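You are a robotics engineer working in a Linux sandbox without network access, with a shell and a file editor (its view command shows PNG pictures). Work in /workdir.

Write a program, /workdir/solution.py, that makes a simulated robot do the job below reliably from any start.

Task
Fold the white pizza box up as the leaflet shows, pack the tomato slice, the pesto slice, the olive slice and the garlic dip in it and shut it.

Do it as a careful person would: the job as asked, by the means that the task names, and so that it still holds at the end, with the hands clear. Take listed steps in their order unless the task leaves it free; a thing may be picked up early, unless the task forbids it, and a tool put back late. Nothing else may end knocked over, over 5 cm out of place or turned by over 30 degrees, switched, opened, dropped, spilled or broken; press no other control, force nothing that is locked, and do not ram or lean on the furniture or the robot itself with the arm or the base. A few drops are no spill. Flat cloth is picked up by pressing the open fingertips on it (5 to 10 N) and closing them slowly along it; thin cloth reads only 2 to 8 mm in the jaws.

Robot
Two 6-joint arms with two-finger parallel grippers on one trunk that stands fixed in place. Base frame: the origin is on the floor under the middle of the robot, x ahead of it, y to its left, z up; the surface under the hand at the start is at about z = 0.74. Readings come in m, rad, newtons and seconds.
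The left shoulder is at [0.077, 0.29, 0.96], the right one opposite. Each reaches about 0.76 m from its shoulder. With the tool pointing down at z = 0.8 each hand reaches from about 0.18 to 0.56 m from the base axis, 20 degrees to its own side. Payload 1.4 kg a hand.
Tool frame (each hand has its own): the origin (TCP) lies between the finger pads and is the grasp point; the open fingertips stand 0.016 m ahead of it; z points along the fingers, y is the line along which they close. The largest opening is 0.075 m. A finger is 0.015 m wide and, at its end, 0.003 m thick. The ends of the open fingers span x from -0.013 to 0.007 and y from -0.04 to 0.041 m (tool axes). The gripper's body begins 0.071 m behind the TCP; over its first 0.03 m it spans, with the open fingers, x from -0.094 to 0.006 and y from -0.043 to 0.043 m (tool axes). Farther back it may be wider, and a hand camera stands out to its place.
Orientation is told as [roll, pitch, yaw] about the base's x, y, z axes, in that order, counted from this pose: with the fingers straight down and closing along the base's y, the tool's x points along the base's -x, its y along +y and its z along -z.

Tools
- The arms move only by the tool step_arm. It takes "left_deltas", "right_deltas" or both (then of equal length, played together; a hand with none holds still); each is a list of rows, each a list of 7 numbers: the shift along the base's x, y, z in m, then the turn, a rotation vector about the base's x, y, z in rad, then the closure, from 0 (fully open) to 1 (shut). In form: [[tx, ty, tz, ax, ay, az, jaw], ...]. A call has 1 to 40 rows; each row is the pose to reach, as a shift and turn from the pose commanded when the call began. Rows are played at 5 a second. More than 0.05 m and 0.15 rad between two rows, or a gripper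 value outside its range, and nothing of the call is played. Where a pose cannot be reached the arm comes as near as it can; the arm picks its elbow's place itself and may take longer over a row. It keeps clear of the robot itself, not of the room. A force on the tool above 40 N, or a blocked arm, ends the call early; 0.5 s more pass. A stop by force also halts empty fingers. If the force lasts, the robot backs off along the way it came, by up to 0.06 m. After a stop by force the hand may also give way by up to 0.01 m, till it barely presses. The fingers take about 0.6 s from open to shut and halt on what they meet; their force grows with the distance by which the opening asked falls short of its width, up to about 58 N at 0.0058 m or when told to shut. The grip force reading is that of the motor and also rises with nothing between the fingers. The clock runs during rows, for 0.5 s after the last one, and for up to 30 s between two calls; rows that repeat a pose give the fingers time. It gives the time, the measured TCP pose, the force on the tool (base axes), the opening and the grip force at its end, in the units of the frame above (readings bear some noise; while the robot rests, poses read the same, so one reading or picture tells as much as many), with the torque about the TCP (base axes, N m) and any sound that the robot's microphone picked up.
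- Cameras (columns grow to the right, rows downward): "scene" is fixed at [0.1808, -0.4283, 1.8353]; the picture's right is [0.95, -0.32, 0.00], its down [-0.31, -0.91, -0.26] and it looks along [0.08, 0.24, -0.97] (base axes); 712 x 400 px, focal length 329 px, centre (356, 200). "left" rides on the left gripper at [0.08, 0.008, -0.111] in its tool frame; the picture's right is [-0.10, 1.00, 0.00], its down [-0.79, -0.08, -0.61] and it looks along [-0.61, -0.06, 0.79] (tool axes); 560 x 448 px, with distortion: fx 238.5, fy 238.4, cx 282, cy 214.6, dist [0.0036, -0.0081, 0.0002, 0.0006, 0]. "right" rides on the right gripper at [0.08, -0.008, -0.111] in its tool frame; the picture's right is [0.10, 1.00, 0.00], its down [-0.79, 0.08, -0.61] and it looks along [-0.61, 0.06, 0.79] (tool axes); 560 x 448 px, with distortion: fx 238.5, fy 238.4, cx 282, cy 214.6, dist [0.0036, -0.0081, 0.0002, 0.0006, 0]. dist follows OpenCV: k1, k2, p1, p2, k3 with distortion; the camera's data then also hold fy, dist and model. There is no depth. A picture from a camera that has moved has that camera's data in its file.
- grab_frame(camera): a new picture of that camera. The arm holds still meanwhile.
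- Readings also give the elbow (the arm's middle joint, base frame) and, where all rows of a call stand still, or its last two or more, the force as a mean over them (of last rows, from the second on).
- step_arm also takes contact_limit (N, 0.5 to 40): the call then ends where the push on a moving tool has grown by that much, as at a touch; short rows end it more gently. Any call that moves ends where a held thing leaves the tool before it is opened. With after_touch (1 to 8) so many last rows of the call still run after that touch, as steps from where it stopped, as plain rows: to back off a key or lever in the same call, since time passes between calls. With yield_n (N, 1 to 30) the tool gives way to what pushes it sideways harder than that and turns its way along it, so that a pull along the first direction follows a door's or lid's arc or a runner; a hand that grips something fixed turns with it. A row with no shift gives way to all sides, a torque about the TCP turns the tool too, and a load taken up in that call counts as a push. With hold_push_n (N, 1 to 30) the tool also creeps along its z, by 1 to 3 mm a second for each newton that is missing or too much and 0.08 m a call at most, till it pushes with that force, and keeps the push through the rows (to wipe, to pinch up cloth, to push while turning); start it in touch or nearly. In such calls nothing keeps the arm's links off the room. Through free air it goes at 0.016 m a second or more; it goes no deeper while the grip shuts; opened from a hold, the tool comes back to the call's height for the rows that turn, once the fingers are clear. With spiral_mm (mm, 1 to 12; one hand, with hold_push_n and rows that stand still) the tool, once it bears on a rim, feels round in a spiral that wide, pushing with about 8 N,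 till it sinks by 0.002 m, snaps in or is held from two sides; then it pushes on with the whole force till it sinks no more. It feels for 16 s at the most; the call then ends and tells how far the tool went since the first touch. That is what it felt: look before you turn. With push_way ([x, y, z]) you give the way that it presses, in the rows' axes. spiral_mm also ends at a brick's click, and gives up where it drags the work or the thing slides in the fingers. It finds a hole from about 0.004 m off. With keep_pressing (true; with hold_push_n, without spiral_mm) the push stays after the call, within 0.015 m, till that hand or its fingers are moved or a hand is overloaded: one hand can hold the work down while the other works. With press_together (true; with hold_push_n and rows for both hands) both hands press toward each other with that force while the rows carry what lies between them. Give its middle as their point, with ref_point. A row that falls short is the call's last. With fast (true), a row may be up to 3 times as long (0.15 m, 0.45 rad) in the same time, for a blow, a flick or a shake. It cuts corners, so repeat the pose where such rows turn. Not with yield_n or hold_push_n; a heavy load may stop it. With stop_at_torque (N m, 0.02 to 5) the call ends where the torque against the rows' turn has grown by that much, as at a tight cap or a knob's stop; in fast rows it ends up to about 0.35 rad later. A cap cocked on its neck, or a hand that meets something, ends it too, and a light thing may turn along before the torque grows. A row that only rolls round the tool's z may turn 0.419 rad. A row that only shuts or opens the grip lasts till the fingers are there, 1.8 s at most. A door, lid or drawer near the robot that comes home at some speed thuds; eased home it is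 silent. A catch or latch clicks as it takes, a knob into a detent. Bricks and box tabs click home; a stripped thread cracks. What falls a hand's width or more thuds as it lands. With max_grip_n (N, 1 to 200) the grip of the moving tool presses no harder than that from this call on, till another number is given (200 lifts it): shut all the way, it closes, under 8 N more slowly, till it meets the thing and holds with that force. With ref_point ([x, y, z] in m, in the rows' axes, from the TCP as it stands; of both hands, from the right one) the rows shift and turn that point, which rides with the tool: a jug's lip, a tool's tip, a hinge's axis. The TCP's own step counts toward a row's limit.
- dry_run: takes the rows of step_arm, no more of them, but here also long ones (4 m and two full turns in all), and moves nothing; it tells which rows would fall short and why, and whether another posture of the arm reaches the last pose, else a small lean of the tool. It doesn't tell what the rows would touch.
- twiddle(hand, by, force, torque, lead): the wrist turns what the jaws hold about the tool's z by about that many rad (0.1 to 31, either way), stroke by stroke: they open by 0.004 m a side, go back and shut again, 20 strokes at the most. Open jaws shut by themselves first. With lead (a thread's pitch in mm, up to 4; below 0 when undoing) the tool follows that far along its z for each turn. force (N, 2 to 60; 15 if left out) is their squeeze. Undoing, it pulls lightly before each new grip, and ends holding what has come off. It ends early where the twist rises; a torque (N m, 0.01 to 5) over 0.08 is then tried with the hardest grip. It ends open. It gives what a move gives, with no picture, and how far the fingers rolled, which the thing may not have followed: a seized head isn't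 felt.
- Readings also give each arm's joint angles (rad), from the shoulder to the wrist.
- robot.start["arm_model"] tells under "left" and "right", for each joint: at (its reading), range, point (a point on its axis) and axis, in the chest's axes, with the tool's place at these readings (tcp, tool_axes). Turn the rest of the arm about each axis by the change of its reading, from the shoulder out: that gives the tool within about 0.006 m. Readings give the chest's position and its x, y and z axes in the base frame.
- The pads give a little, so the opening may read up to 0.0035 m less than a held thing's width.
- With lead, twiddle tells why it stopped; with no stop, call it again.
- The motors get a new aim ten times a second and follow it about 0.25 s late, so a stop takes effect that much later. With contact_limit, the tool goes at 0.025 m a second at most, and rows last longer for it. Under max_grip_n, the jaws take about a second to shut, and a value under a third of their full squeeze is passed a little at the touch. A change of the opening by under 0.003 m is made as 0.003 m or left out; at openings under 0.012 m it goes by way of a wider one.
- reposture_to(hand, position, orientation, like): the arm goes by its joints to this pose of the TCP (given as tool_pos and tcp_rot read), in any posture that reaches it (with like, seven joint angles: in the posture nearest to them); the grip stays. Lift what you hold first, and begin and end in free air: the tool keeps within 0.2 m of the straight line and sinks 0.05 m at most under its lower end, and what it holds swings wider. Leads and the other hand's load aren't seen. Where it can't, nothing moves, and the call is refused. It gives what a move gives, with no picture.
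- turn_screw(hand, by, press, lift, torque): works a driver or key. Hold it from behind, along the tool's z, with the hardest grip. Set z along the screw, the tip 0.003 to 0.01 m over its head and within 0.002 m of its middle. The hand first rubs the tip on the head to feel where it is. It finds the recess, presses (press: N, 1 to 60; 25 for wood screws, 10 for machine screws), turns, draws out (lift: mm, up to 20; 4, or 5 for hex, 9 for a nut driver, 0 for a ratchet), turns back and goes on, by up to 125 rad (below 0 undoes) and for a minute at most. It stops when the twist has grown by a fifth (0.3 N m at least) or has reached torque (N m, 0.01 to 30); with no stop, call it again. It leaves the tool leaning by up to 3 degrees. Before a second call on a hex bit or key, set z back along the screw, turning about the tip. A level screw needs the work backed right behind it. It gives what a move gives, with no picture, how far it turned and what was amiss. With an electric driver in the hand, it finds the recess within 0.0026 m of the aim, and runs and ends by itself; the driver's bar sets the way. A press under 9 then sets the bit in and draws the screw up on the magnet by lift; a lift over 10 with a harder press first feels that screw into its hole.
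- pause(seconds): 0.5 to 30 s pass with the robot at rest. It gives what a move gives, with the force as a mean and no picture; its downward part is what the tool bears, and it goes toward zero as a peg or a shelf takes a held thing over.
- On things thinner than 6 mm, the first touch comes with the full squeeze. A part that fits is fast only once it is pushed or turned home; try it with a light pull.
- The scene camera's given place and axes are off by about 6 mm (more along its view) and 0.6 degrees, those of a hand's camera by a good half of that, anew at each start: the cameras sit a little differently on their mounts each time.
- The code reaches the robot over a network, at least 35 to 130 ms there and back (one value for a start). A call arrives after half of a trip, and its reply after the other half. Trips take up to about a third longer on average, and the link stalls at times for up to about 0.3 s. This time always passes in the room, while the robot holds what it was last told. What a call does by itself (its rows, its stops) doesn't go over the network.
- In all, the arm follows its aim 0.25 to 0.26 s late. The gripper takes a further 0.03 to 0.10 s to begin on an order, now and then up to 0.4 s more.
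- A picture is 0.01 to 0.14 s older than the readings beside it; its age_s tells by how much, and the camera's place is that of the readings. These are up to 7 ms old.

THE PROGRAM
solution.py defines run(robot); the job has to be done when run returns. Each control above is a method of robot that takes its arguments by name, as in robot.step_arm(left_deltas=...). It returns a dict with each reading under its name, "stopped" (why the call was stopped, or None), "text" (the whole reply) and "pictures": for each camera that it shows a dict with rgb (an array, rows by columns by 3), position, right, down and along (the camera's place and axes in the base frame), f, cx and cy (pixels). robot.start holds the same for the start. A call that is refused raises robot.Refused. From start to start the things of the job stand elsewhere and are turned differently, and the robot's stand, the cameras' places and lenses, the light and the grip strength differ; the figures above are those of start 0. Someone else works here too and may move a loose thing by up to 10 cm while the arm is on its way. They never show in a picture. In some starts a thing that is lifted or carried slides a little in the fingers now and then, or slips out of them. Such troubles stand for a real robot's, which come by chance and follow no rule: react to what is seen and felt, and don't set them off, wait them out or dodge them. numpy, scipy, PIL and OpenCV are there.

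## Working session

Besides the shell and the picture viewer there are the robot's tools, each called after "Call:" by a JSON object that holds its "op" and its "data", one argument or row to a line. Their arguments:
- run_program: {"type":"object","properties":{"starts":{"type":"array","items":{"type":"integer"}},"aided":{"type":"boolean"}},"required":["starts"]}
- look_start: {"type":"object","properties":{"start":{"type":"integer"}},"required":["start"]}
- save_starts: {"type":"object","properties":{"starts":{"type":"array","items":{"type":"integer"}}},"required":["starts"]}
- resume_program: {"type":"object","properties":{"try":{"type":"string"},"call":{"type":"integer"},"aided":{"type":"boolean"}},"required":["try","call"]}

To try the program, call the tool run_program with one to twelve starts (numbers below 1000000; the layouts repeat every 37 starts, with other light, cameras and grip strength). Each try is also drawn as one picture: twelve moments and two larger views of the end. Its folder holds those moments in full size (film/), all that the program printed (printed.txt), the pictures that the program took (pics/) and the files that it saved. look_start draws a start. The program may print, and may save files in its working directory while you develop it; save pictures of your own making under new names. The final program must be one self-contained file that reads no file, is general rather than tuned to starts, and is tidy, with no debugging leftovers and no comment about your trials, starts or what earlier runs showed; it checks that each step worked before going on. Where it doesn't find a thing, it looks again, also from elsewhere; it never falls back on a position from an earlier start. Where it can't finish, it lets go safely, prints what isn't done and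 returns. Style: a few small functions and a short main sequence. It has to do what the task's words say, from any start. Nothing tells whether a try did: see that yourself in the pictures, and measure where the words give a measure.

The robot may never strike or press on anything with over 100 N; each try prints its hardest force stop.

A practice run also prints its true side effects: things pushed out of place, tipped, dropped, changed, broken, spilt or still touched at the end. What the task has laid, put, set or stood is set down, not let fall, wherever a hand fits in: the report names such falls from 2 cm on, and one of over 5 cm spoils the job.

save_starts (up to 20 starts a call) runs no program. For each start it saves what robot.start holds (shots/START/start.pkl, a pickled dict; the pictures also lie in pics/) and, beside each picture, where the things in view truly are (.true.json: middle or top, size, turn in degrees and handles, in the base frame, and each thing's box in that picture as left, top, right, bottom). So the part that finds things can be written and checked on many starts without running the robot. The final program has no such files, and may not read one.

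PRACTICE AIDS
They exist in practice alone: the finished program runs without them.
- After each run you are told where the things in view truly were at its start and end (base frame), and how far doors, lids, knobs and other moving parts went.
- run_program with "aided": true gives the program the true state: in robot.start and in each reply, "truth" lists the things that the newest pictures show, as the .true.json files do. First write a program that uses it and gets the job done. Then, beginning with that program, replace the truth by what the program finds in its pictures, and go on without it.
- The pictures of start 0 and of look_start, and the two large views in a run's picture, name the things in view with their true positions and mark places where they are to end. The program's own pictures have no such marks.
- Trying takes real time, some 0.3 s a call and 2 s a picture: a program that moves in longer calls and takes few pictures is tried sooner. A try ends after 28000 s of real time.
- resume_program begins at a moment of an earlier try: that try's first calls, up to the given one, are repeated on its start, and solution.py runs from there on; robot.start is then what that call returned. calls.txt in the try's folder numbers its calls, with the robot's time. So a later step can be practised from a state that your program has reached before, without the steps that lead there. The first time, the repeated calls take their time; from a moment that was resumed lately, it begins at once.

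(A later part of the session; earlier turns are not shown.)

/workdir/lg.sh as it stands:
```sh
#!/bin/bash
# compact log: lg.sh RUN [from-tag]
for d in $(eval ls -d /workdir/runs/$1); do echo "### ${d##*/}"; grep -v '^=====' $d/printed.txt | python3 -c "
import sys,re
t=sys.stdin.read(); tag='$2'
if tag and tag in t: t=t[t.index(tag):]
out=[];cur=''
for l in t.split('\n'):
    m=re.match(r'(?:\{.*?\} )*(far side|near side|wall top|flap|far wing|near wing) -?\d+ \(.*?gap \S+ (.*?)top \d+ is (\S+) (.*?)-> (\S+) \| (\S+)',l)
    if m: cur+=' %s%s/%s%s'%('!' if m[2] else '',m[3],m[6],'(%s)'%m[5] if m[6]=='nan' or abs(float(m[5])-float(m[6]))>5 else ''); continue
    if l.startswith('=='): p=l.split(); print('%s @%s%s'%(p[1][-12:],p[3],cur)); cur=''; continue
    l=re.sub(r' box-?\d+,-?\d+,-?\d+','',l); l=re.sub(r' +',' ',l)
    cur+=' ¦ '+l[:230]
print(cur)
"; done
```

```bash
cd /workdir; cat src/x6.py 2>/dev/null || cat x6.py; ./lg.sh '081_start{38,40,48,49,53,14,54,44,43,39,47}' "== packolives" | sed -E 's/\{see[^}]*\} //g' | cut -c1-1500
```

```text
_tuck, _move = tuck_lid, Arm.move
def tuck_lid(job):
    if job.robot.pick(4) or getattr(job, 'jammed', 0): return _tuck(job)
    job.jammed = 1; print('FORCED JAM', end=' ')
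    def move(self, aims, **kw):
        if len(aims) == 25 and self.hand == 'right': _move(self, aims[:21], **kw); return False
        return _move(self, aims, **kw)
    Arm.move = move
    try: return _tuck(job)
    finally: Arm.move = _move
### 081_start14
packolives @705
 ¦ FORCED JAM hold 2.6 [ 0.6 -3.1 0.6] tucked [-1.3 5.1 42.6] | nan 63 84 92 89 g0/42 F-1,0,2  ¦ -> 85 44 | 81 47 83 92 89 g75/0 F-2,-1,-1  ¦ MISHAP the lid does not stay shut | g75/0 F-2,-1,-1  ¦  seek right 74/200 -> 76/203 [ 4. 6.4 -0.1] ¦ hold 2.0 [-1.1 -1.4 0.8] tucked [-0.5 -0.5 0.3] | 36 nan nan nan nan g0/43 F-1,0,0  ¦ push [-15.8 -19.9 -12. ] | 36 nan nan nan nan g0/44 F-1,0,0  ¦ -> 34 28 | 36 26 83 92 89 g75/0 F-3,-1,0  ¦ MISHAP the lid does not stay shut | g75/0 F-3,-1,0  ¦ hold 2.7 [-0.1 0.1 1.1] tucked [-1. 0.1 -0.6] | 38 nan nan nan nan g0/44 F0,0,1  ¦ push [-15.8 -20.5 -12.4] | 38 nan nan nan nan g0/44 F-1,0,1  ¦ -> 36 29 | 38 27 83 92 89 g75/0 F1,1,0  ¦ MISHAP the lid does not stay shut | g75/0 F1,1,0  ¦ hold 2.8 [0.4 2.1 0.3] [! 788 37 (right hand): the force on the tool passed its limit at 40 N ] tucked [ 0.1 7.5 23.6] | nan 72 76 92 89 g0/0 F1,1,2  ¦  seek right 97/278 -> 41/167 [-16.1 -14.3 5.9] ¦ -> 94 32 | 66 58 83 90 84 g73/0 F-9,-10,32  ¦ MISHAP the lid does not stay shut ¦ 
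### 081_start38
packolives @526
 ¦ FORCED JAM hold 2.8 [ 1.1 -1.3 0.9] tucked [ 0.1 4.5 43.2] | nan 62 81 92 87 g0/44 F0,0,2  ¦ [! 542 2 (right hand): the force on the tool passed its limit at 48 N ] seek right 17/88 -> 21/170 [21.1 95.7 0.3] ¦ [! 545 2 (right hand): the force on the tool passed its limit at 49 N ] [! 547 4 (right hand): the force on the tool passed its limit at 42 N ] seek right 47/249 -> 65/234 ¦ [! 551 right hand out of reach, approached as far as the arm can: row 1 (row 1: joint 4 at its end (1 is at the shoulder); short b ¦ [! 552 right hand out of reach, approached as far as the arm can: row 1 (row 1: joint 4 at its end (1 is at the shoulder); short by 0.009 m and 0.052 rad)] [! 553 right hand out of reach, approached as far as the arm can: row 1 (r ¦ [! 554 right hand out of reach, approached as far as the arm can: row 1 (row 1: joint 4 at its end (1 is at the shoulder); short by 0.009 m and 0.052 rad)] ========================================================================== ¦ 
### 081_start39
packolives @579
shut_lid @599 ¦ hold 2.9 [ 1.7 -2. 0.7] tucked [-0.3 3. 3.3] | nan 84 94 88 88 g0/42 F0,1,3  ¦ push [-1.2 -4.9 -2.9] | nan 92 89 88 88 g0/43 F2,1,15  ¦ -> 91 92 | 90 92 89 88 88 g73/0 F0,0,0 
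 ¦ 
### 081_start40
packolives @585
 ¦ hold 2.4 [-0.9 0.2 0.9] [! 594 39 (right hand): the force on the tool passed its limit at 40 N ] tucked [-2.5 7.7 17.6] | nan 76 73 88 90 g0/0 F-1,-1,0  ¦ -> 52 48 | 37 77 74 88 90 g73/0 F4,0,25 1 ¦ MISHAP the lid does not stay shut | g73/0 F4,0,25 1 ¦  seek right 157/444 -> 153/445 [-0.7 -0.3 -0.1] ¦ hold 2.5 [-0.3 0.6 0.2] tucked [-1.1 1.2 1.5] | 17 nan nan nan nan g0/38 F0,0,0  ¦ push [-15.2 -17.8 -13.2] | 17 nan nan nan nan g0/38 F0,0,0  ¦ -> 16 43 | 17 41 85 87 90 g75/0 F0,-1,1  ¦ MISHAP the lid does not stay shut | g75/0 F0,-1,1  ¦ hold 2.3 [-1.6 -0.3 0.8] [! 643 21 (right hand): the force on the tool passed its limit at 46 N ] tucked [ 12.9 -55.6 126.1] | nan 69 85 87 90 g0/0 F1,-4,6  ¦  seek right 57/364 -> 108/455 [18.3 15.9 4.2] ¦ seek right 53/325 -> 137/167 [ 4.8 16.9 4.6] ¦ -> 18 42 | 18 42 85 86 90 g75/0 F2,0,0  ¦ MISHAP the lid does not stay shut | g75/0 F2,0,0  ¦  seek right 35/93 -> 36/92 [-0.2 -0.9 -0.2] ¦ shifted [393.1 -89.8 3.6] | g75/0 F1,-1,0  ¦ hold 3.1 [ 0.6 -1.1 1. ] tucked [-1.1 -2.1 3.1] | 17 nan nan nan nan g0/40 F1,0,1  ¦ push [-14.5 -20.4 -11.8] | 17 nan nan nan nan g0/40 F-1,0,0  ¦ -> 14 44 | 17 41 85 86 90 g75/0 F-2,-1,0  ¦ MISHAP the lid does not stay shut ¦ 
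### 081_start43
packolives @575
shut_lid @595 ¦ hold 3.6 [ 1.3 -2.1 0.6] tucked [0.6 1.9 1.4] | nan 85 92 90 92 g0/39 F-1,-1,2  ¦ push [-1.2 -5.9 -3.5] | nan 92 89 90 92 g0/40 F0,-1,20  ¦ -> 88 90 | 88 91 88 90 92 g73/0 F-1,-1,0 
 ¦ 
### 081_start44
packolives @602
shut_lid @623 ¦ hold 4.0 [ 2.5 -1.2 0.8] tucked [0.1 2.2 1.4] | nan 84 93 90 88 g0/43 F1,0,3  ¦ push [-1.7 -4.7 -2.7] | nan 92 89 89 88 g0/43 F1,-1,20  ¦ -> 87 91 | 88 91 88 89 88 g75/0 F1,0,0 
 ¦ 
### 081_start47
packolives @609
shut_lid @629 ¦ hold 4.4 [-0.2 -1.2 1. ] tucked [1.1 2.8 2.1] | nan 84 95 88 88 g0/46 F1,0,2  ¦ push [-0.6 -5.9 -2.8] | nan 92 89 88 88 g0/46 F1,-1,14  ¦ -> 91 92 | 90 92 89 88 88 g75/0 F-1,0,1 
 ¦ 
### 081_start48
packolives @570
 ¦ FORCED JAM hold 1.8 [-3.2 -3.3 1. ] tucked [-2.1 4.6 43.2] | nan 63 83 88 89 g0/41 F0,-1,2  ¦ [! 587 3 (right hand): the force on the tool passed its limit at 53 N ] -> 50 47 | -0 97 81 88 89 g74/0 F-1,-1,7  ¦ MISHAP the lid does not stay shut | g74/0 F-1,-1,7  ¦ shifted [384.1 -88.3 1.2] | g75/0 F2,1,0  ¦ hold 2.6 [ 2.3 -4.3 0.8] tucked [-0. 0.3 -0.6] | 12 nan nan nan nan g0/40 F0,0,0  ¦ push [-13.6 -18.5 -15.9] | 12 nan nan nan nan g0/40 F-1,0,0  ¦ -> 13 47 | 12 48 81 88 89 g75/0 F0,0,1  ¦ MISHAP the lid does not stay shut | g75/0 F0,0,1  ¦ hold 2.0 [ 0.8 -0.9 1.1] tucked [-1.2 -0.7 0.1] | 11 nan nan nan nan g0/40 F0,-1,1  ¦ push [-14.2 -19.6 -14.9] | 11 nan nan nan nan g0/41 F0,0,0  ¦ -> 11 47 | 11 47 81 88 89 g75/0 F-1,0,-1  ¦ MISHAP the lid does not stay shut | g75/0 F-1,0,-1  ¦ hold 1.8 [-0.5 0.9 1. ] tucked [ 0.1 -1.1 -1.1] | 11 nan nan nan nan g0/41 F0,0,1  ¦ push [-15.4 -21.5 -13.9] | 11 nan nan nan nan g0/40 F1,1,0  ¦ -> 11 47 | 11 47 81 88 89 g75/0 F-1,-1,0  ¦ MISHAP the lid does not stay shut ¦ 
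### 081_start49
packolives @575
 ¦ hold 2.3 [ 0.1 -1.1 0.8] [! 583 38 (right hand): the force on the tool passed its limit at 47 N ] tucked [ 0.2 6.1 30.5] | nan 68 87 88 88 g0/1 F2,-1,5  ¦ [! 592 3 (right hand): the force on the tool passed its limit at 50 N ] -> 54 45 | 1 97 80 89 88 g75/0 F-4,-3,1  ¦ MISHAP the lid does not stay shut | g75/0 F-4,-3,1  ¦  seek right 166/456 -> 165/456 [ 1.3 1.6 -0.7] ¦ hold 3.3 [ 1. -0.2 1.2] tucked [ 0.9 -1.8 -0.2] | 10 nan nan nan nan g0/41 F0,0,1  ¦ push [-15.5 -21.3 -14.5] | 10 nan nan nan nan g0/41 F0,1,-1  ¦ -> 10 44 | 10 45 76 88 88 g74/0 F0,-1,0  ¦ MISHAP the lid does not stay shut | g74/0 F0,-1,0  ¦ hold 3.0 [1.5 1.1 0.7] tucked [-2. -1.9 -1.6] | 12 nan nan nan nan g0/42 F-1,-1,1  ¦ push [-16.7 -22.2 -15.6] | 12 nan nan nan nan g0/42 F-1,1,0  ¦ -> 13 46 | 12 48 79 88 88 g75/0 F1,1,0  ¦ MISHAP the lid does not stay shut ¦ 
### 081_start53
packolives @569
### 081_start54
packolives @536
shut_lid @554 ¦ hold 3.5 [ 1. -1.6 0.8] [! 544 38 (right hand): the force on the tool passed its limit at 47 N ] tucked [ 0.2 8.3 28.5] | nan 68 89 88 88 g0/1 F1,-2,6  ¦  seek right 53/152 -> 4/66 [-26.4 101.6 -0.3] ¦ -> 101 79 | 34 96 80 104 104 g75/0 F1,1,1 
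 ¦ 
```

```bash
cd /workdir; ls runs/081_start49 runs/081_start49/film | head -60; ls runs/081_start49/pics | tail -20; cat src/b_box.py; cat src/a_arm.py
```

```text
runs/081_start49:
calls.txt
ck_clear_table.pkl
ck_creasefarsid.pkl
ck_creasefarwin.pkl
ck_creaseflap.pkl
ck_creasenearsi.pkl
ck_creasenearwi.pkl
ck_creasewallto.pkl
ck_fold_back_ears.pkl
ck_fold_front_earfar.pkl
ck_fold_front_earnear.pkl
ck_packgarlic.pkl
ck_packolives.pkl
ck_packpestos.pkl
ck_packtomato.pkl
ck_raise_lid.pkl
ck_roll_front.pkl
film
film.png
fit_004.pkl
fit_007.pkl
fit_009.pkl
fit_011.pkl
fit_014.pkl
fit_016.pkl
fit_018.pkl
fit_021.pkl
fit_023.pkl
fit_025.pkl
fit_027.pkl
fit_029.pkl
fit_031.pkl
fit_069.pkl
fit_077.pkl
fit_079.pkl
fit_090.pkl
fit_093.pkl
fit_103.pkl
fit_106.pkl
fit_116.pkl
fit_118.pkl
fit_129.pkl
fit_131.pkl
fit_142.pkl
fit_144.pkl
fit_154.pkl
fit_156.pkl
fit_166.pkl
fit_168.pkl
fit_179.pkl
fit_181.pkl
fit_188.pkl
fit_191.pkl
fit_202.pkl
fit_205.pkl
fit_216.pkl
fit_218.pkl
fit_228.pkl
fit_230.pkl
656_right.json
656_right.png
658_right.json
658_right.png
662_left.json
662_left.png
677_right.json
677_right.png
679_right.json
679_right.png
682_right.json
682_right.png
684_right.json
684_right.png
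688_left.json
688_left.png
703_right.json
703_right.png
705_right.json
705_right.png


# ---------------------------------------------------------------- the blank

CARD = 3.0
# A panel hangs on its parent by a crease through `hinge`; flat, it extends from there along `out`.
Panel = namedtuple("Panel", "parent hinge out corners")


def whole(half):
    return half + [(-x, y) for x, y in half[::-1]]


def blank():
    panels = {
        "floor": Panel(None, (0, 0), (0, 1), whole([(91.5, 96.5), (91.5, -96.5)])),
        "front wall": Panel("floor", (0, 96.5), (0, 1), whole([(93, 149.5), (93, 96.5)])),
        "wall top": Panel("front wall", (0, 149.5), (0, 1), whole([(88.5, 156.5), (88.5, 149.5)])),
        "inner wall": Panel("wall top", (0, 156.5), (0, 1), whole([(85, 207), (88, 156.5)])),
        "back wall": Panel("floor", (0, -96.5), (0, -1), whole([(91.5, -96.5), (91.5, -149.5)])),
        "lid": Panel("back wall", (0, -149.5), (0, -1), whole([(87, -149.5), (87, -333)])),
        "flap": Panel("lid", (0, -333), (0, -1), whole([(82, -333), (70, -378)])),
    }
    ear = [(94.5, 93), (94.5, 152), (131, 152), (143, 134), (143, 93)]
    wing = [(87, -155), (95, -157), (104, -163), (113, -173), (122, -185), (132, -204), (132, -309), (87, -326)]
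    for name, s in (("far", 1), ("near", -1)):
        side = name + " side"
        panels[side] = Panel("floor", (91.5 * s, 0), (s, 0), [(x * s, y) for x, y in
                                                              ((91.5, 93), (145, 93), (145, -93), (91.5, -93))])
        panels[name + " wing"] = Panel("lid", (87 * s, -250), (s, 0), [(x * s, y) for x, y in wing])
        for end, e in (("front", 1), ("back", -1)):
            panels[f"{name} {end} ear"] = Panel(side, (118 * s, 93 * e), (0, e), [(x * s, y * e) for x, y in ear])
    return {name: p._replace(corners=np.float32(p.corners)) for name, p in panels.items()}


PANELS = blank()
NAMES = list(PANELS)


def panel_edges():
    """Points round each panel: its number, the panel creased to it there (or -1), flat place and outward direction."""
    found = []
    slots = [np.float32([(s - 18.3, 87.3), (s + 18.3, 87.3), (s + 18.3, 91.7), (s - 18.3, 91.7)]) for s in (-50.4, 50.4)]
    shapes = [(i, p.corners, 1) for i, p in enumerate(PANELS.values())] + [(0, slot, -1) for slot in slots]
    for number, corners, sense in shapes:
        for a, b in zip(corners, np.roll(corners, -1, 0)):
            out = unit(b - a)[::-1] * (1, -1) * sense * np.sign(cv2.contourArea(corners, True))
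            count = max(1, int(np.linalg.norm(b - a) / 6))
            for point in a + np.outer((np.arange(count) + 0.5) / count, b - a):
                partner = max(i if i != number and cv2.pointPolygonTest(p.corners, tuple(point + 0.5 * out), False) >= 0
                              else -1 for i, p in enumerate(PANELS.values()))
                beyond = 1.0 if partner >= 0 else 2.5 * (point[1] > 206.9 and 34 < abs(point[0]) < 66)
                found.append((number, partner, *(point + beyond * out), 0, *out, 0))
    found = np.array(found)
    return found[:, 0].astype(int), found[:, 1].astype(int), found[:, 2:5], found[:, 5:]


EDGE_PANEL, EDGE_PARTNER, EDGE_POINT, EDGE_OUT = panel_edges()


def lineage(name):
    return [] if name is None else [name] + lineage(PANELS[name].parent)


CARRIES = np.array([[other in lineage(name) for other in NAMES] for name in NAMES])


def panel_frames(place, angles):
    """Origin and axes of each panel's flat coordinates, for the box at (x, y, yaw) with these crease angles."""
    frames = {None: (np.array([place[0], place[1], TABLE + CARD / 2]), turn(Z, place[2]))}
    for (name, panel), angle in zip(PANELS.items(), angles):
        origin, axes = frames[panel.parent]
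        hinge, fold = np.r_[panel.hinge, 0], turn(np.cross([*panel.out, 0], Z), angle)
        frames[name] = origin + axes @ (hinge - fold @ hinge), axes @ fold
    return np.array([frames[n][0] for n in NAMES]), np.array([frames[n][1] for n in NAMES])


def hidden(points, eye, origins, axes):
    """Which points lie behind a panel, seen from the eye."""
    covered = np.zeros(len(points), bool)
    for panel, origin, frame in zip(PANELS.values(), origins, axes):
        far, near = (points - origin) @ frame, (eye - origin) @ frame
        cross = far + (near - far) * (far[:, 2] / (far[:, 2] - near[2] + 1e-9))[:, None]
        sides = np.roll(panel.corners, -1, 0) - panel.corners
        arms = cross[:, None, :2] - panel.corners
        wind = sides[:, 0] * arms[..., 1] - sides[:, 1] * arms[..., 0]
        covered |= (far[:, 2] * near[2] < 0) & ((wind > 0).all(1) | (wind < 0).all(1))
    return covered


def distance_to(points, panel, origin, frame):
    """Distances of points from a panel's middle plane, within its outline."""
    local = (points - origin) @ frame
    outward = unit(np.roll(panel.corners, -1, 0) - panel.corners)[:, ::-1] * (1, -1)
    outward = outward * np.sign(cv2.contourArea(panel.corners, True))
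    beyond = np.sum((local[:, None, :2] - panel.corners) * outward, -1).max(1)
    return np.hypot(np.maximum(beyond, 0), local[:, 2])
"""Folds the pizza box, packs the three slices and the dip, and shuts the lid.

Lengths are in mm, angles in degrees unless named otherwise, forces in N.
The box frame has its origin under the middle of the floor panel, Y toward the
front wall and X to the side that is farther from the robot.
"""
from collections import namedtuple
from contextlib import suppress

import cv2
import numpy as np
from scipy.ndimage import map_coordinates
from scipy.spatial.distance import cdist
from scipy.spatial.transform import Rotation

X, Y, Z = np.eye(3)
TABLE = 740.0
HANDS = ("left", "right")
DOWN = np.diag([-1.0, 1.0, -1.0])


class Failed(Exception):
    """A step cannot be finished."""


def spin(vector):
    """Rotation matrix of a rotation vector in rad."""
    return cv2.Rodrigues(np.asarray(vector, float))[0]


def turn(axis, degrees):
    return spin(np.multiply(axis, np.radians(degrees)))


def between(start, end):
    """Rotation vector in rad that takes one orientation to another."""
    return Rotation.from_matrix(end @ start.T).as_rotvec()


def sin(degrees):
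    return np.sin(np.radians(degrees))


def cos(degrees):
    return np.cos(np.radians(degrees))


def unit(vector):
    return vector / (np.linalg.norm(vector, axis=-1, keepdims=True) + 1e-12)


# ---------------------------------------------------------------- the arms

SHOULDER = {"left": np.array([60.0, 300, 960]), "right": np.array([60.0, -300, 960])}
UPPER, FORE, WRIST, ELBOW_BEND = 264.0, 252.2, 74.0, 0.2403
WRIST_TO_TCP = np.array([44.0, 0, 166.3])
JOINT_LIMIT = np.array([2.5, 2.059, 3.054, 1.536, 1.536, 2.059])
STIFFNESS = np.array([360, 360, 360, 14, 14, 10]) * 1e3      # of the joints, N mm per rad
FLEX = np.array([0, 0.5, 1.2, 9, 9, 0]) * 1e-6               # bending the motors do not read, rad per N mm
TIP, OPEN, FULL_GRIP = 15.5, 75.0, 200
PLATE_FRONT, PLATE_BOTTOM = 180, 815                         # the room that the robot keeps round its own plate

# A place for the hand: tool point `at` is at `point` and pushes on what it touches with `push`.
Aim = namedtuple("Aim", "point rot gap at push", defaults=(OPEN, (0, 0, TIP), (0, 0, 0)))


def joints(hand, pos, rot):
    """Joint angles in rad for a TCP pose, and how far (rad) they keep from their limits."""
    wrist = pos - rot @ WRIST_TO_TCP - SHOULDER[hand]
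    azimuth = np.arctan2(wrist[1], wrist[0])
    local = spin(-azimuth * Z) @ rot
    pitch = np.arctan2(local[0, 2], local[2, 2]) % (2 * np.pi)
    side = np.arcsin(np.clip(local[1, 2], -1, 1))
    rest = (spin(pitch * Y) @ spin(-side * X)).T @ local
    out = np.hypot(*wrist[:2]) - 20 - WRIST * np.sin(pitch)
    up = wrist[2] - WRIST * np.cos(pitch)
    span = np.hypot(out, up)
    elbow = np.arccos(np.clip((span ** 2 - UPPER ** 2 - FORE ** 2) / (2 * UPPER * FORE), -1, 1))
    lift = np.arctan2(out, up) - np.arctan2(FORE * np.sin(elbow), UPPER + FORE * np.cos(elbow))
    q = np.array([azimuth, lift, elbow + ELBOW_BEND, pitch - lift - elbow - ELBOW_BEND, side,
                  np.arctan2(rest[1, 0], rest[0, 0])])
    return q, min((UPPER + FORE - span) / 100, *(JOINT_LIMIT - abs(q)))


def links(hand, q):
    """TCP pose, and a point on each joint's axis and its direction."""
    base = spin(q[0] * Z)
    shoulder = SHOULDER[hand] + base @ (20 * X)
    elbow = shoulder + base @ spin(q[1] * Y) @ (UPPER * Z)
    knuckle = elbow + base @ spin((q[1] + q[2] - ELBOW_BEND) * Y) @ (FORE * Z)
    pitched = base @ spin(q[1:4].sum() * Y)
    wrist = knuckle + pitched @ (WRIST * Z)
    rot = pitched @ spin(-q[4] * X) @ spin(q[5] * Z)
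    points = np.array([SHOULDER[hand], shoulder, elbow, knuckle, wrist, wrist])
    axes = np.array([Z, base @ Y, base @ Y, base @ Y, -pitched @ X, rot @ Z])
    return wrist + rot @ WRIST_TO_TCP, rot, points, axes


def torques(hand, q, point=(0, 0, 0), force=(0, 0, 0)):
    """Joint torques in N mm from the arm's weight, and from a force on the tool."""
    _, rot, points, axes = links(hand, q)

    def moments(place, load):
        return np.sum(np.cross(place - points, load) * axes, axis=1)

    masses = ((2, 1.5, points[1:3].mean(0)), (3, 1.5, points[2:4].mean(0)), (4, 0.4, points[4]),
              (5, 0.8, points[4] + rot @ (10, 0, 80)))
    weight = sum(moments(place, -9.8 * mass * Z) * (np.arange(6) < upto) for upto, mass, place in masses)
    return weight, moments(point, force)


def true_pose(hand, q, fault):
    """Where the TCP is when the motors read q; fault holds joint offsets, base tilt and a shift."""
    pos, rot, _, _ = links(hand, q + fault[:6] + FLEX * torques(hand, q)[0])
    tilt = spin(fault[6:9])
    return SHOULDER[hand] + tilt @ (pos - SHOULDER[hand]) + fault[9:12], tilt @ rot


def hand_points(gap):
    """Points on the gripper and its camera, in the tool frame."""
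    points = [(x, y, z) for x in np.linspace(-94, 6, 5) for y in (-45, 0, 45) for z in (-71, -101)]
    points += [(x, y, z) for x in (-73, -44, -15, 30) for y in (-25, 25) for z in (-130, -180)]
    points += [(x, y, z) for x in (65, 100) for y in (-22, 22) for z in (-105, -135)]
    for z, back, thick in ((0, -20, 7), (-22, -40, 13), (-39, -60, 19), (-54, -94, 24)):
        points += [(x, s * (gap / 2 + thick), z) for x in (back, back / 2, 6) for s in (1, -1)]
    return np.array(points, float)


def hand_at(aim):
    return aim.point + (hand_points(aim.gap) - aim.at) @ aim.rot.T


def arm_balls(hand, q, gap):
    """Centres and radii of balls that fill the arm and mark the hand."""
    pos, rot, points, _ = links(hand, q)
    spine = np.vstack([points[1:5], pos + rot @ (-44, 0, -110)])
    centres = np.vstack([np.linspace(a, b, count) for a, b, count in zip(spine, spine[1:], (8, 8, 3, 3))])
    fingers = pos + np.vstack([hand_points(gap), (0, 0, TIP)]) @ rot.T
    return np.vstack([centres, fingers]), np.r_[np.full(len(centres), 40), np.full(len(fingers), 5)]


def read_pose(reply, hand):
    return (np.multiply(reply[hand + "_tool_pos"], 1000),
            Rotation.from_euler("xyz", reply[hand + "_tcp_rot"]).as_matrix() @ DOWN)


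class Arm:
    """Moves one hand to true places, allowing for its faults and for the give of its joints."""

    def __init__(self, robot, hand, fault):
        self.robot, self.hand, self.fault = robot, hand, fault
        self.reply = robot.start
        self.ordered = read_pose(robot.start, hand)
        self.ordered_gap, self.grip, self.clicks = OPEN, FULL_GRIP, 0
        self.trim = np.zeros(3)      # what a close look showed the tool to be off by, here

    @property
    def gap(self):
        return self.reply[self.hand + "_finger_gap"] * 1000

    @property
    def force(self):
        return np.array(self.reply[self.hand + "_force"])

    @property
    def squeeze(self):
        return self.reply[self.hand + "_grip_force"]

    def keep_gap(self, ease):
        """From now on the fingers stay where they are, or a step wider: told to shut they would creep into a soft thing."""
        self.ordered_gap = self.gap + 3.1 if ease else self.gap - self.squeeze / 10

    def where(self, at=(0, 0, TIP)):
        """True place of a tool point, and the tool's orientation."""
        pos, rot = true_pose(self.hand, joints(self.hand, *read_pose(self.reply, self.hand))[0], self.fault)
        return pos + self.trim + rot @ at, rot

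    def order_for(self, aim):
        """Joint angles to order for an aim, their margin to the arm's limits, and the angles that will be read."""
        tilt = spin(-self.fault[6:9])
        pos = aim.point - aim.rot @ aim.at - self.fault[9:12] - self.trim
        q, margin = joints(self.hand, SHOULDER[self.hand] + tilt @ (pos - SHOULDER[self.hand]), tilt @ aim.rot)
        weight, load = torques(self.hand, q, aim.point, aim.push)
        read = q - self.fault[:6] - FLEX * (weight - load)
        order = read + load / STIFFNESS
        return order, min(margin, *(JOINT_LIMIT - abs(order)), order[2] - ELBOW_BEND - 0.1), read

    def miss(self, aim):
        """How far the tool point lies from its aim."""
        (pos, rot), (due, due_rot, _, _) = read_pose(self.reply, self.hand), links(self.hand, self.order_for(aim)[2])
        return pos - due + (rot - due_rot) @ aim.at

    def margin(self, aims):
        """How well the aims keep from the joints' limits (rad) and from the robot's plate (100 mm)."""
        points = np.vstack([hand_at(aim) for aim in aims])
        return min(np.maximum(points[:, 0] - PLATE_FRONT, PLATE_BOTTOM - points[:, 2]).min() / 100,
                   *(self.order_for(aim)[1] for aim in aims))

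    def poses_to(self, start, q, speed):
        """Poses from start to the joint angles q: straight, or by the joints where the turn is large or the line out of reach."""
        end, q0 = links(self.hand, q)[:2], joints(self.hand, *start)[0]
        shift, swing = end[0] - start[0], between(start[1], end[1])
        count = int(max(np.linalg.norm(shift) * 5 / speed, np.linalg.norm(swing) / min(0.14, speed / 700))) + 1
        line = [(start[0] + shift * (i + 1) / count, spin(swing * (i + 1) / count) @ start[1]) for i in range(count)]
        if abs(q - q0)[[0, 4, 5]].max() < 0.6 and all(joints(self.hand, *pose)[1] > 0.01 for pose in line[:-1]):
            return line
        count = int(max(count - 1, abs(q - q0).sum() / 0.145, np.linalg.norm(shift) / 30)) + 1
        return [links(self.hand, q0 + (q - q0) * (i + 1) / count)[:2] for i in range(count)]

    def move(self, aims, speed=220, wait=0.0, grip=None):
        """Goes through the aims at speed mm/s and rests wait seconds; False if it was stopped.

        A limit on the grip's force lasts till the fingers have been opened.
        """
        self.grip = grip or (self.grip if self.ordered_gap < 55 else FULL_GRIP)
        steps = [(self.ordered, self.ordered_gap)]
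        for aim in aims:
            q, margin, _ = self.order_for(aim)
            if margin < 0:
                raise Failed(f"the {self.hand} arm does not reach {np.round(aim.point)}")
            poses = self.poses_to(steps[-1][0], q, speed)
            steps += zip(poses, np.linspace(steps[-1][1], aim.gap, len(poses) + 1)[1:])
        steps = steps[1:] + steps[-1:] * round(wait * 5)
        return all(self.play(steps[i:i + 40]) for i in range(0, len(steps), 40))

    def play(self, steps):
        start = self.ordered
        rows = [np.r_[(pos - start[0]) / 1000, between(start[1], rot), np.clip(1 - gap / OPEN, 0, 1)].tolist()
                for (pos, rot), gap in steps]
        try:
            self.reply = self.robot.step_arm(**{self.hand + "_deltas": rows}, max_grip_n=self.grip)
        except self.robot.Refused as refusal:
            raise Failed(f"a move was refused: {refusal}") from refusal
        self.ordered, self.ordered_gap = steps[-1]
        self.clicks += str(self.reply.get("heard")).count("click")
        short = "out of reach" in self.reply["text"]
        if short or self.reply["stopped"]:
            self.ordered = read_pose(self.reply, self.hand)
        if short:
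            raise Failed(f"the {self.hand} arm falls short of its aim")
        return not self.reply["stopped"]
```

```bash
cd /workdir; cat src/e_job.py src/m_main.py src/y_dev.py
```

```text
# ---------------------------------------------------------------- working at the box

REST = {"left": np.array([290.0, 330, 940]), "right": np.array([290.0, -400, 940])}


def facing(heading, lean=(0, 0, 0)):
    """Tool orientation: the camera looks toward heading, the hand leans along the vector lean (degrees long)."""
    return spin(np.radians(np.cross(Z, lean))) @ turn(Z, heading) @ DOWN


def other(hand):
    return HANDS[hand == "left"]


def bearing(hand, target):
    return np.degrees(np.arctan2(*(target - SHOULDER[hand])[1::-1]))


class Job:
    """The robot's two arms, and what is known of the box and of the food."""

    def __init__(self, robot):
        self.robot, self.sight, self.foods = robot, Sight(robot), {}
        self.arms = {hand: Arm(robot, hand, self.sight.state[FAULT[hand]]) for hand in HANDS}
        reply = robot.pause(seconds=0.5)
        for hand, arm in self.arms.items():
            arm.reply, arm.ordered = reply, read_pose(reply, hand)
            picture = self.grab(hand)
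            (eye, axes), (pos, rot) = told_pose(picture), arm.ordered
            self.sight.mount[hand] = rot.T @ (eye - pos), rot.T @ axes
            self.sight.lens[hand] = dict(picture, clear=self.sight.clear_view(hand, picture))

    def grab(self, camera):
        return self.robot.grab_frame(camera=camera)["pictures"][camera]

    @property
    def place(self):
        return self.sight.state[PLACE].copy()

    @property
    def yaw(self):
        return self.sight.state[2]

    def way(self, x, y, z=0):
        """A direction of the box frame in the base frame."""
        return turn(Z, self.yaw) @ (x, y, z)

    def at(self, x, y, z=0):
        """A point of the box frame in the base frame."""
        return np.r_[self.sight.state[:2], TABLE] + self.way(x, y, z)

    def panel(self, name, angles={}):
        """Origin and axes of a panel's flat coordinates, were these creases at these angles."""
        origins, frames = panel_frames(self.place, [angles.get(other, self.sight.angle(other)) for other in NAMES])
        return origins[NAMES.index(name)], frames[NAMES.index(name)]

    def snap(self, hand, aim):
        self.travel(hand, aim)
        return self.grab(hand)

    def views(self, hand, target):
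        """Aims in reach and in free air from which the hand's camera sees target."""
        aims = [view_of(target, bearing(hand, target) + swing, pitch, side, distance) for swing in (-90, -45, 0, 45, 90)
                for pitch in (-15, 5, 25, 45) for side in (-30, 0, 30) for distance in (250, 310)]
        return [aim for aim in aims if self.arms[hand].margin([aim]) > 0.12 and self.room([aim]) > 45]

    def look(self, hand, names=()):
        """Updates the belief from the two views that tell most about the named creases, or from the next best."""
        origins, frames = panel_frames(self.sight.state[PLACE], self.sight.state[ANGLES])
        target = np.mean([origins[i] + frames[i] @ [*PANELS[NAMES[i]].corners.mean(0), 0]
                          for i in map(NAMES.index, names or ["floor"])], 0)
        aims = self.views(hand, target)
        told = np.array([self.sight.telling(self.sight.lens[hand], aim.point, aim.rot @ self.sight.mount[hand][1], names)
                         for aim in aims])
        for _ in range(3):
            known, pictures = 0, []
            for _ in range(2):
                best = np.argmin(np.sum(1 / (known + told + 2), 1))
                known = known + told[best]
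                told[[np.linalg.norm(aim.point - aims[best].point) < 90 for aim in aims]] = 0
                pictures.append(self.snap(hand, aims[best]))
            if self.sight.fit(hand, pictures):
                return
        raise Failed("the box is not to be seen")

    def approach(self, hand, aim):
        """Travels to an aim close over the box, and sees there by how much the fingertips are off."""
        arm, picture, expected = self.arms[hand], self.snap(hand, aim), self.place
        if not self.sight.fit(hand, [picture], slack=4) or np.hypot(*(self.place - expected)[:2]) > 18:
            raise Failed("the box has been moved")
        slack, eye = self.sight.state[SLACK], self.sight.camera(hand, picture, self.sight.state)[0]
        arm.trim = slack[:3] + np.cross(slack[3:], arm.where()[0] - eye)

    def travel(self, hand, aim):
        """Brings the hand through free air to an aim, by the lowest way that is clear of the box."""
        arm = self.arms[hand]
        arm.trim = np.zeros(3)
        here = Aim(*arm.where(), arm.ordered_gap)
        tip = aim.point + aim.rot @ np.subtract(here.at, aim.at)
        there = aim._replace(point=tip, at=here.at, push=here.push)

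        def room(way):
            poses = [arm.ordered]
            for stop in way:
                poses += arm.poses_to(poses[-1], arm.order_for(stop)[0], 180)
            poses = [true_pose(hand, joints(hand, *pose)[0], arm.fault) for pose in poses]
            return self.room([Aim(*pose, max(here.gap, aim.gap), (0, 0, 0)) for pose in poses])

        def raised(stop, height, ahead=0):
            return stop._replace(point=np.maximum(stop.point, (ahead, -np.inf, TABLE + height)))

        ways = [[there]] + [[raised(here, height), raised(there, height), there] for height in (100, 150, 220, 300)]
        ways += [[raised(here, height), raised(here, height, ahead), raised(there, height, ahead), raised(there, height), there]
                 for height in (100, 150, 220) for ahead in (320, 370)]
        ways = [way for way in ways if arm.margin(way) > 0] or ways[:1]
        enough = min(25, self.room([here]) - 2, self.room([there]) - 2)
        arm.move(next((way for way in ways if room(way) >= enough), None) or max(ways, key=room), wait=0.2)
        if np.linalg.norm(arm.miss(there)) > 3:
            arm.ordered = read_pose(arm.reply, hand)
            arm.move([there], wait=0.2)

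    def room(self, aims, besides=()):
        """Least distance of the hand, beyond its fingertips, from the table and from the box's panels."""
        points = np.vstack([hand_at(aim) for aim in aims])
        frames = zip(PANELS.items(), *panel_frames(self.sight.state[PLACE], self.sight.state[ANGLES]))
        plate = np.maximum(points[:, 0] - PLATE_FRONT + 15, PLATE_BOTTOM - points[:, 2]).min()
        return min(points[:, 2].min() - TABLE, plate, *(distance_to(points, panel, origin, frame).min()
                                                        for (name, panel), origin, frame in frames if name not in besides))

    def apart(self, hand, aims, partner=None):
        """Least distance between an arm at these aims and the other arm, as it stands or at the aim partner."""
        second = self.arms[other(hand)]
        q = second.order_for(partner)[2] if partner else joints(second.hand, *read_pose(second.reply, second.hand))[0]
        centres, radii = arm_balls(second.hand, q, partner.gap if partner else second.gap)
        balls = [arm_balls(hand, self.arms[hand].order_for(aim)[2], aim.gap) for aim in aims]
        return min((cdist(centres, points) - radii[:, None] - sizes).min() for points, sizes in balls)

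    def rest(self, hand):
        if np.linalg.norm(self.arms[hand].where()[0] - REST[hand]) > 15:
            self.travel(hand, Aim(REST[hand], facing(0)))

    def let_go(self, hand):
        """Opens a hand that is down at the work, and lifts it off."""
        arm = self.arms[hand]
        point, rot = arm.where()
        arm.ordered, gap = read_pose(arm.reply, hand), min(OPEN, arm.gap + 20)
        ways = [[Aim(point, rot, gap)] * 4 + [Aim(point + way, rot, gap)] for way in (70 * Z, -70 * rot[:, 2], 20 * Z, 0)]
        if point[2] < TABLE + 110:
            arm.move(max(ways, key=lambda way: min(arm.margin(way), 0)), speed=80)

    def withdraw(self):
        for step in (self.let_go, self.rest):
            for hand in HANDS:
                with suppress(Failed):
                    step(hand)


def reachable(job, hand, target, rots, path):
    """The first of the orientations, leant toward the shoulder as need be, that keeps path(rot) well in reach."""
    inward = unit((SHOULDER[hand] - target) * (1, 1, 0))
    rots = [spin(np.radians(lean) * np.cross(Z, inward)) @ rot for lean in range(0, 41, 5) for rot in rots]
    return max(rots, key=lambda rot: min(job.arms[hand].margin(path(rot)), 0.12))


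def view_of(target, heading, pitch, side, distance):
    """An aim from which a hand's camera sees target in the clear part of its picture."""
    rot = facing(heading, turn(Z, heading) @ (-pitch, side, 0))
    return Aim(target - distance * rot @ unit(np.array([-0.3, 0, 1])), rot, at=(80, 0, -111))


def calibrate(job):
    """Finds the blank, then learns the faults of each arm from several views of it."""
    picture = job.grab("scene")
    score, job.sight.state[PLACE] = find_blank(job.sight.prepare("scene", picture), *told_pose(picture))
    job.sight.fit("scene", [picture])
    job.rest("left")
    for hand, spots in (("right", ((0, 60), (0, -120))), ("left", ((0, 150), (0, 100)))):
        arm, seen = job.arms[hand], 0
        for i, (swing, pitch, side) in enumerate(((0, 10, 0), (75, 0, 20), (-75, 10, -20), (0, 40, 0), (75, 25, -20), (-75, 30, 20))):
            target = job.at(*spots[i % 2])
            ahead = bearing(hand, target)
            for lean in range(0, 60, 10):
                aim = view_of(target, ahead + swing, pitch, 0, 270)
                tilt = turn(turn(Z, ahead) @ Y, -lean) @ turn(turn(Z, ahead) @ X, side)
                aim = aim._replace(point=target + tilt @ (aim.point - target), rot=tilt @ aim.rot)
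                if arm.margin([aim]) > 0.15 and (aim.point + aim.rot @ (-80, 0, 127))[2] > TABLE + 60:
                    picture = job.snap(hand, aim)
                    job.sight.fit(hand, [picture])
                    if seen < 3:
                        job.sight.learn_mount(hand, picture)
                    seen += 1
                    break
        job.rest(hand)


# ---------------------------------------------------------------- the job

STATION = np.array([386.0, -92, 2])           # where both hands reach all round the box


def bring_box(job):
    """Slides the box to where the next fold is made."""
    if min(job.sight.angle("far side"), job.sight.angle("near side")) > 80:
        job.rest("left")
        shift(job, STATION)
    else:
        drag(job)


def do(job, step, *details):
    """Does a step; after a mishap it clears the hands, finds the box anew and tries again."""
    for tries_left in (3, 2, 1, 0):
        try:
            if step is not clear_table:
                bring_box(job)
            step(job, *details)
            save(job, step.__name__ + ''.join(str(d)[:7].replace(' ', '') for d in details[:1]))
            return
        except Failed as mishap:
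            note(job, f'MISHAP {mishap}')
            if not tries_left:
                raise
            job.withdraw()
            job.sight.loosen(10, 3)
            job.look("right")


def run(robot):
    job = Job(robot)
    try:
        calibrate(job)
        do(job, clear_table)
        for side in ("far", "near"):
            do(job, crease, side + " side", 53.5, 153, 82)
        do(job, crease, "wall top", 57.5, 128, 11)
        for side in ("far", "near"):
            do(job, fold_front_ear, side)
        do(job, roll_front)
        do(job, fold_back_ears)
        do(job, crease, "flap", 45, 128, 78)
        for side in ("far", "near"):
            do(job, crease, side + " wing", 45, 145, 86.5)
        do(job, raise_lid)
        for name, place in zip([DIP, *SLICES], PLACES):
            do(job, pack, name, *place)
        do(job, shut_lid)
    except Failed as trouble:
        print("Not finished:", trouble)
    job.withdraw()


import pickle, os, time, traceback
np.set_printoptions(precision=1, suppress=True, linewidth=170)
TRUE = {n: n.replace('far', 'left').replace('near', 'right').replace('wing', 'lid wing').replace('flap', 'lid flap') for n in NAMES}
class Spy:
    def __init__(s, robot): s.r, s.start, s.Refused, s.T, s.n, s.last = robot, robot.start, robot.Refused, {}, 0, robot.start; s.upd(robot.start)
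    def upd(s, r):
        s.T.update({t['name'].replace('white pizza box ', ''): t for t in r.get('truth') or []})
        s.fresh = {t['name'].replace('white pizza box ', '') for t in r.get('truth') or []}
        if 'left_tool_pos' in r: s.last = r
    def __getattr__(s, k):
        def call(**kw):
            r = getattr(s.r, k)(**kw); s.n += 1; s.upd(r)
            extra = [l[:150] for l in r['text'].split('\n') if k != 'grab_frame' and not l.startswith(('left_', 'right_', 'chest', 'time', 'stopped', 'stops so far')) and 'allow a turn' not in l and l.strip()]
            if r.get('stopped') or extra: print('[!', s.n, (r.get('stopped') or '').split(';')[0].split('(the read')[0].replace('stopped in row', '').replace('the held thing left the tool', 'LEFT')[:90], *extra, end='] ')
            return r
        return call
    def pick(s, n): return int(abs(s.start['left_tool_pos'][0]) * 1e4 + 0.5) % n
    def place(s):
        b = s.T.get('white pizza box')
        return np.array([b['centre'][0] * 1000, b['centre'][1] * 1000, b['yaw'] % 360 - 180]) if b else np.zeros(3)
    def food(s, n, box=False):
        t = s.T.get(n)
        if not t: return np.zeros(3)
        c = np.array(t['centre']) * 1000; b = s.place()
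        if box: return np.r_[turn(Z, -b[2]) @ (c - (b[0], b[1], 740)), (t['yaw'] - b[2] + 90) % 180 - 90, t.get('tilt', 0)].round().astype(int)
        return np.array([c[0], c[1], t['yaw'] % 180])
    def angle(s, n): return s.T[TRUE[n]]['now'] if TRUE[n] in s.fresh and n != 'floor' else np.nan
    def angles(s): return {n: round(s.angle(n)) for n in NAMES if abs(s.angle(n)) > 2}
def note(job, text, *names, hand='right', end='\n'):
    if text.startswith('MISHAP'):
        job.mishaps = getattr(job, 'mishaps', 0) + 1
        if job.mishaps > 3: print(text); print('=' * 2600); raise SystemExit
    if job is None: return print(text, end=end)
    s = job.robot; r = s.last
    print(text, '|', *['%.0f' % s.angle(n) for n in names], 'g%.0f/%.0f' % (r[hand + '_finger_gap'] * 1000, r[hand + '_grip_force']), 'F%d,%d,%d' % tuple(np.round(r[hand + '_force'])), 'box%d,%d,%d' % tuple(s.place().round(0)), s.T.get('white pizza box', {}).get('tilt') or '')
_fit = Sight.fit
def fit(self, name, picture, **kw):
    before = (self.state.copy(), self.cover.copy()); self.met = np.zeros(1); ok = _fit(self, name, picture, **kw); s = self.robot
    true = np.array([s.angle(k) for k in NAMES]); err = self.state[ANGLES] - true
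    pickle.dump((name, picture, before, self.mount, s.place(), true), open('fit_%03d.pkl' % s.n, 'wb'))
    if not ok or np.nanmax(np.r_[0, abs(err)]) > 9.5: print('{see', s.n, name[0], '%d/%d' % (self.met.sum(), len(self.met)), self.state[PLACE] - s.place(), *['%s %.0f%+.0f' % (k, t, e) for k, t, e in zip(NAMES, true.tolist(), err.tolist()) if abs(e) > 9.5], end='} ')
    return ok
Sight.fit = fit
T0 = time.time()
def save(job, tag):
    print('== %s call %d t %.0f' % (tag, job.robot.n, job.robot.last['time']))
    pickle.dump(dict(state=job.sight.state, cover=job.sight.cover, mount=job.sight.mount, lens=job.sight.lens, n=job.robot.n, extra={k: v for k, v in job.__dict__.items() if k not in ('robot', 'sight', 'arms', 'look')},
                     arms={h: (a.ordered, a.ordered_gap, {k: v for k, v in a.reply.items() if k != 'pictures'}) for h, a in job.arms.items()}), open('ck_%s.pkl' % tag, 'wb'))
def load(robot, path):
    c = pickle.load(open('/workdir/runs/' + path + '.pkl', 'rb')); job = Job.__new__(Job); job.robot = Spy(robot); job.sight = Sight(job.robot); job.robot.n = c['n']
    job.sight.state[:], job.sight.cover, job.sight.mount = c['state'], c['cover'], c['mount']; job.sight.lens = c['lens']; job.arms = {}; job.foods = {}; job.__dict__.update(c['extra'])
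    for h in HANDS:
        a = job.arms[h] = Arm.__new__(Arm); a.trim = np.zeros(3); a.clicks = 0; a.grip = 200; a.robot, a.hand, a.fault = job.robot, h, job.sight.state[FAULT[h]]; a.ordered, a.ordered_gap, a.reply = c['arms'][h]
    return job
_run = run
def run(robot):
    _run(Spy(robot)); print('=' * 2600)
```

```bash
cd /workdir; ls runs/081_start54/film runs/081_start54/pics | tail -42 | tr '\n' ' '; tail -30 runs/081_start54/calls.txt | cut -c1-160; ./lg.sh '079_start*' "== packolives" | sed -E 's/\{see[^}]*\} //g' | cut -c1-260
```

```text
520_left.json 520_left.png 522_left.json 522_left.png 527_left.json 527_left.png 534_left.json 534_left.png 537_left.json 537_left.png 539_left.json 539_left.png 544_left.json 544_left.png 550_left.json 550_left.png 553_left.json 553_left.png 555_left.json 555_left.png 565_left.json 565_left.png 567_left.json 567_left.png 572_left.json 572_left.png 578_left.json 578_left.png 581_left.json 581_left.png 583_left.json 583_left.png 588_left.json 588_left.png 594_left.json 594_left.png 598_left.json 598_left.png 610_right.json 610_right.png 613_right.json 613_right.png 526 1332.7 s step_arm
527 1337.3 s step_arm
528 1341.7 s step_arm
529 1342.6 s step_arm
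530 1342.7 s grab_frame
531 1344.5 s step_arm
532 1345.7 s step_arm
533 1347.9 s step_arm
534 1348.9 s step_arm
535 1354.3 s step_arm
536 1354.4 s grab_frame
537 1360.6 s step_arm
538 1365.8 s step_arm
539 1365.9 s grab_frame
540 1367.1 s step_arm
541 1369.2 s step_arm
542 1370.6 s step_arm
543 1376.2 s step_arm
544 1384.9 s step_arm
545 1390.9 s step_arm
546 1392.3 s step_arm
547 1397.5 s step_arm
548 1398.4 s step_arm
549 1405.2 s step_arm
550 1406.2 s step_arm
551 1406.2 s grab_frame
552 1410.2 s step_arm
553 1411.2 s step_arm
554 1411.2 s grab_frame
555 1423.0 s step_arm
### 079_start0
packolives @643
shut_lid @663 ¦ hold 3.9 tucked [0.9 2.2 2.8] | nan 84 93 91 91 g0/42 F0,0,2  ¦ push [-0.5 -6.6 -2.7] | nan 92 89 91 91 g0/42 F2,0,16  ¦ -> 87 91 | 88 91 88 91 91 g73/0 F-1,-1,0 
 ¦ 
### 079_start14
packolives @681
shut_lid @702 ¦ hold 2.3 tucked [-0.2 0.7 5.2] | nan 82 94 90 91 g0/43 F1,0,3  ¦ push [-2.5 -8.5 -1.6] | nan 92 88 90 91 g0/43 F1,0,15  ¦ -> 109 74 | 88 92 88 90 91 g75/0 F2,0,0 
 ¦ 
### 079_start15
packolives @556
shut_lid @576 ¦ hold 2.4 tucked [0.4 2.8 1.9] | nan 84 94 88 89 g0/36 F1,0,2  ¦ push [-0.8 -4.3 -3.2] | nan 92 88 88 89 g0/36 F0,0,16  ¦ -> 90 92 | 90 92 89 88 89 g75/0 F2,1,0 
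 ¦ 
### 079_start18
packolives @620
shut_lid @641 ¦ hold 3.4 tucked [-0.4 2.2 4.5] | nan 83 97 90 89 g0/43 F0,0,2  ¦ push [-1.3 -7.4 -3.2] | nan 92 89 90 89 g0/42 F-1,-1,16  ¦ -> 87 92 | 88 92 88 90 89 g75/0 F0,1,0 
 ¦ 
### 079_start19
packolives @541
shut_lid @561 ¦ hold 2.8 tucked [1.4 1.1 1.2] | nan 84 95 88 89 g0/43 F0,0,3  ¦ push [-0.5 -6.3 -3.2] | nan 92 89 88 89 g0/42 F-1,-1,19  ¦ -> 90 89 | 88 92 88 88 89 g73/0 F-1,-2,0 
 ¦ 
### 079_start42
packolives @522
shut_lid @543 ¦ hold 3.1 tucked [1.4 2.6 3.1] | nan 84 92 88 90 g0/42 F-2,0,2  ¦ push [-0.7 -5.1 -2.6] | nan 92 88 88 90 g0/41 F1,0,17  ¦ -> 90 92 | 90 92 88 88 90 g75/0 F1,0,0 
 ¦ 
### 079_start43
packolives @567
 ¦ hold -1.4 [! 577 36 (right hand): the force on the tool passed its limit at 54 N ] tucked [ 1.6 -0.4 54.7] | nan 64 68 87 87 g0/0 F-1,-8,19  ¦  seek right 14/111 -> 45/244 [20. 25.9 1.6] ¦ seek right 2/25 -> 0/1 [ 25. 100. 0.] ¦ seek right 3/23 -> 9/37 [ 5.
### 079_start46
packolives @562
shut_lid @584 ¦ hold 2.6 tucked [-0.5 0.7 -2. ] | nan 86 91 89 92 g0/44 F3,1,0  ¦ push [-1.6 -6.8 -3.1] | nan 92 89 89 92 g0/44 F1,-1,20  ¦ -> 110 67 | 88 91 88 89 92 g75/0 F1,0,1 
 ¦ 
### 079_start47
packolives @678
shut_lid @699 ¦ hold 2.9 tucked [0.4 3.3 1.6] | nan 84 99 88 91 g0/42 F0,0,3  ¦ push [-0.3 -6.5 -3.1] | nan 92 89 88 91 g0/42 F1,-2,17  ¦ -> 91 91 | 90 92 89 88 91 g75/0 F0,-1,0 
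 ¦ 
### 079_start50
packolives @534
shut_lid @555 ¦ hold 3.6 tucked [-1.2 1. 1.7] | nan 85 95 88 88 g0/44 F1,1,2  ¦ push [-1.7 -7.9 -3.8] | nan 92 89 88 88 g0/44 F1,-2,20  ¦ -> 90 90 | 90 92 88 88 88 g75/0 F2,0,0 
 ¦ 
### 079_start54
packolives @578
shut_lid @598 ¦ hold 2.7 tucked [0.7 3.7 2.5] | nan 84 92 88 91 g0/37 F-1,0,2  ¦ push [-0.5 -5.6 -3.2] | nan 92 89 88 90 g0/36 F1,-1,15  ¦ -> 91 91 | 90 92 89 88 90 g73/0 F-1,-2,0 
 ¦ 
### 079_start8
packolives @559
shut_lid @579 ¦ hold 2.4 tucked [-1.1 1.4 2.1] | nan 84 92 92 88 g0/44 F-1,0,1  ¦ push [-1.5 -7.9 -3.1] | nan 92 89 92 88 g0/44 F1,-1,15  ¦ -> 88 90 | 88 91 88 92 88 g73/0 F-1,-1,-1 
 ¦ 
```

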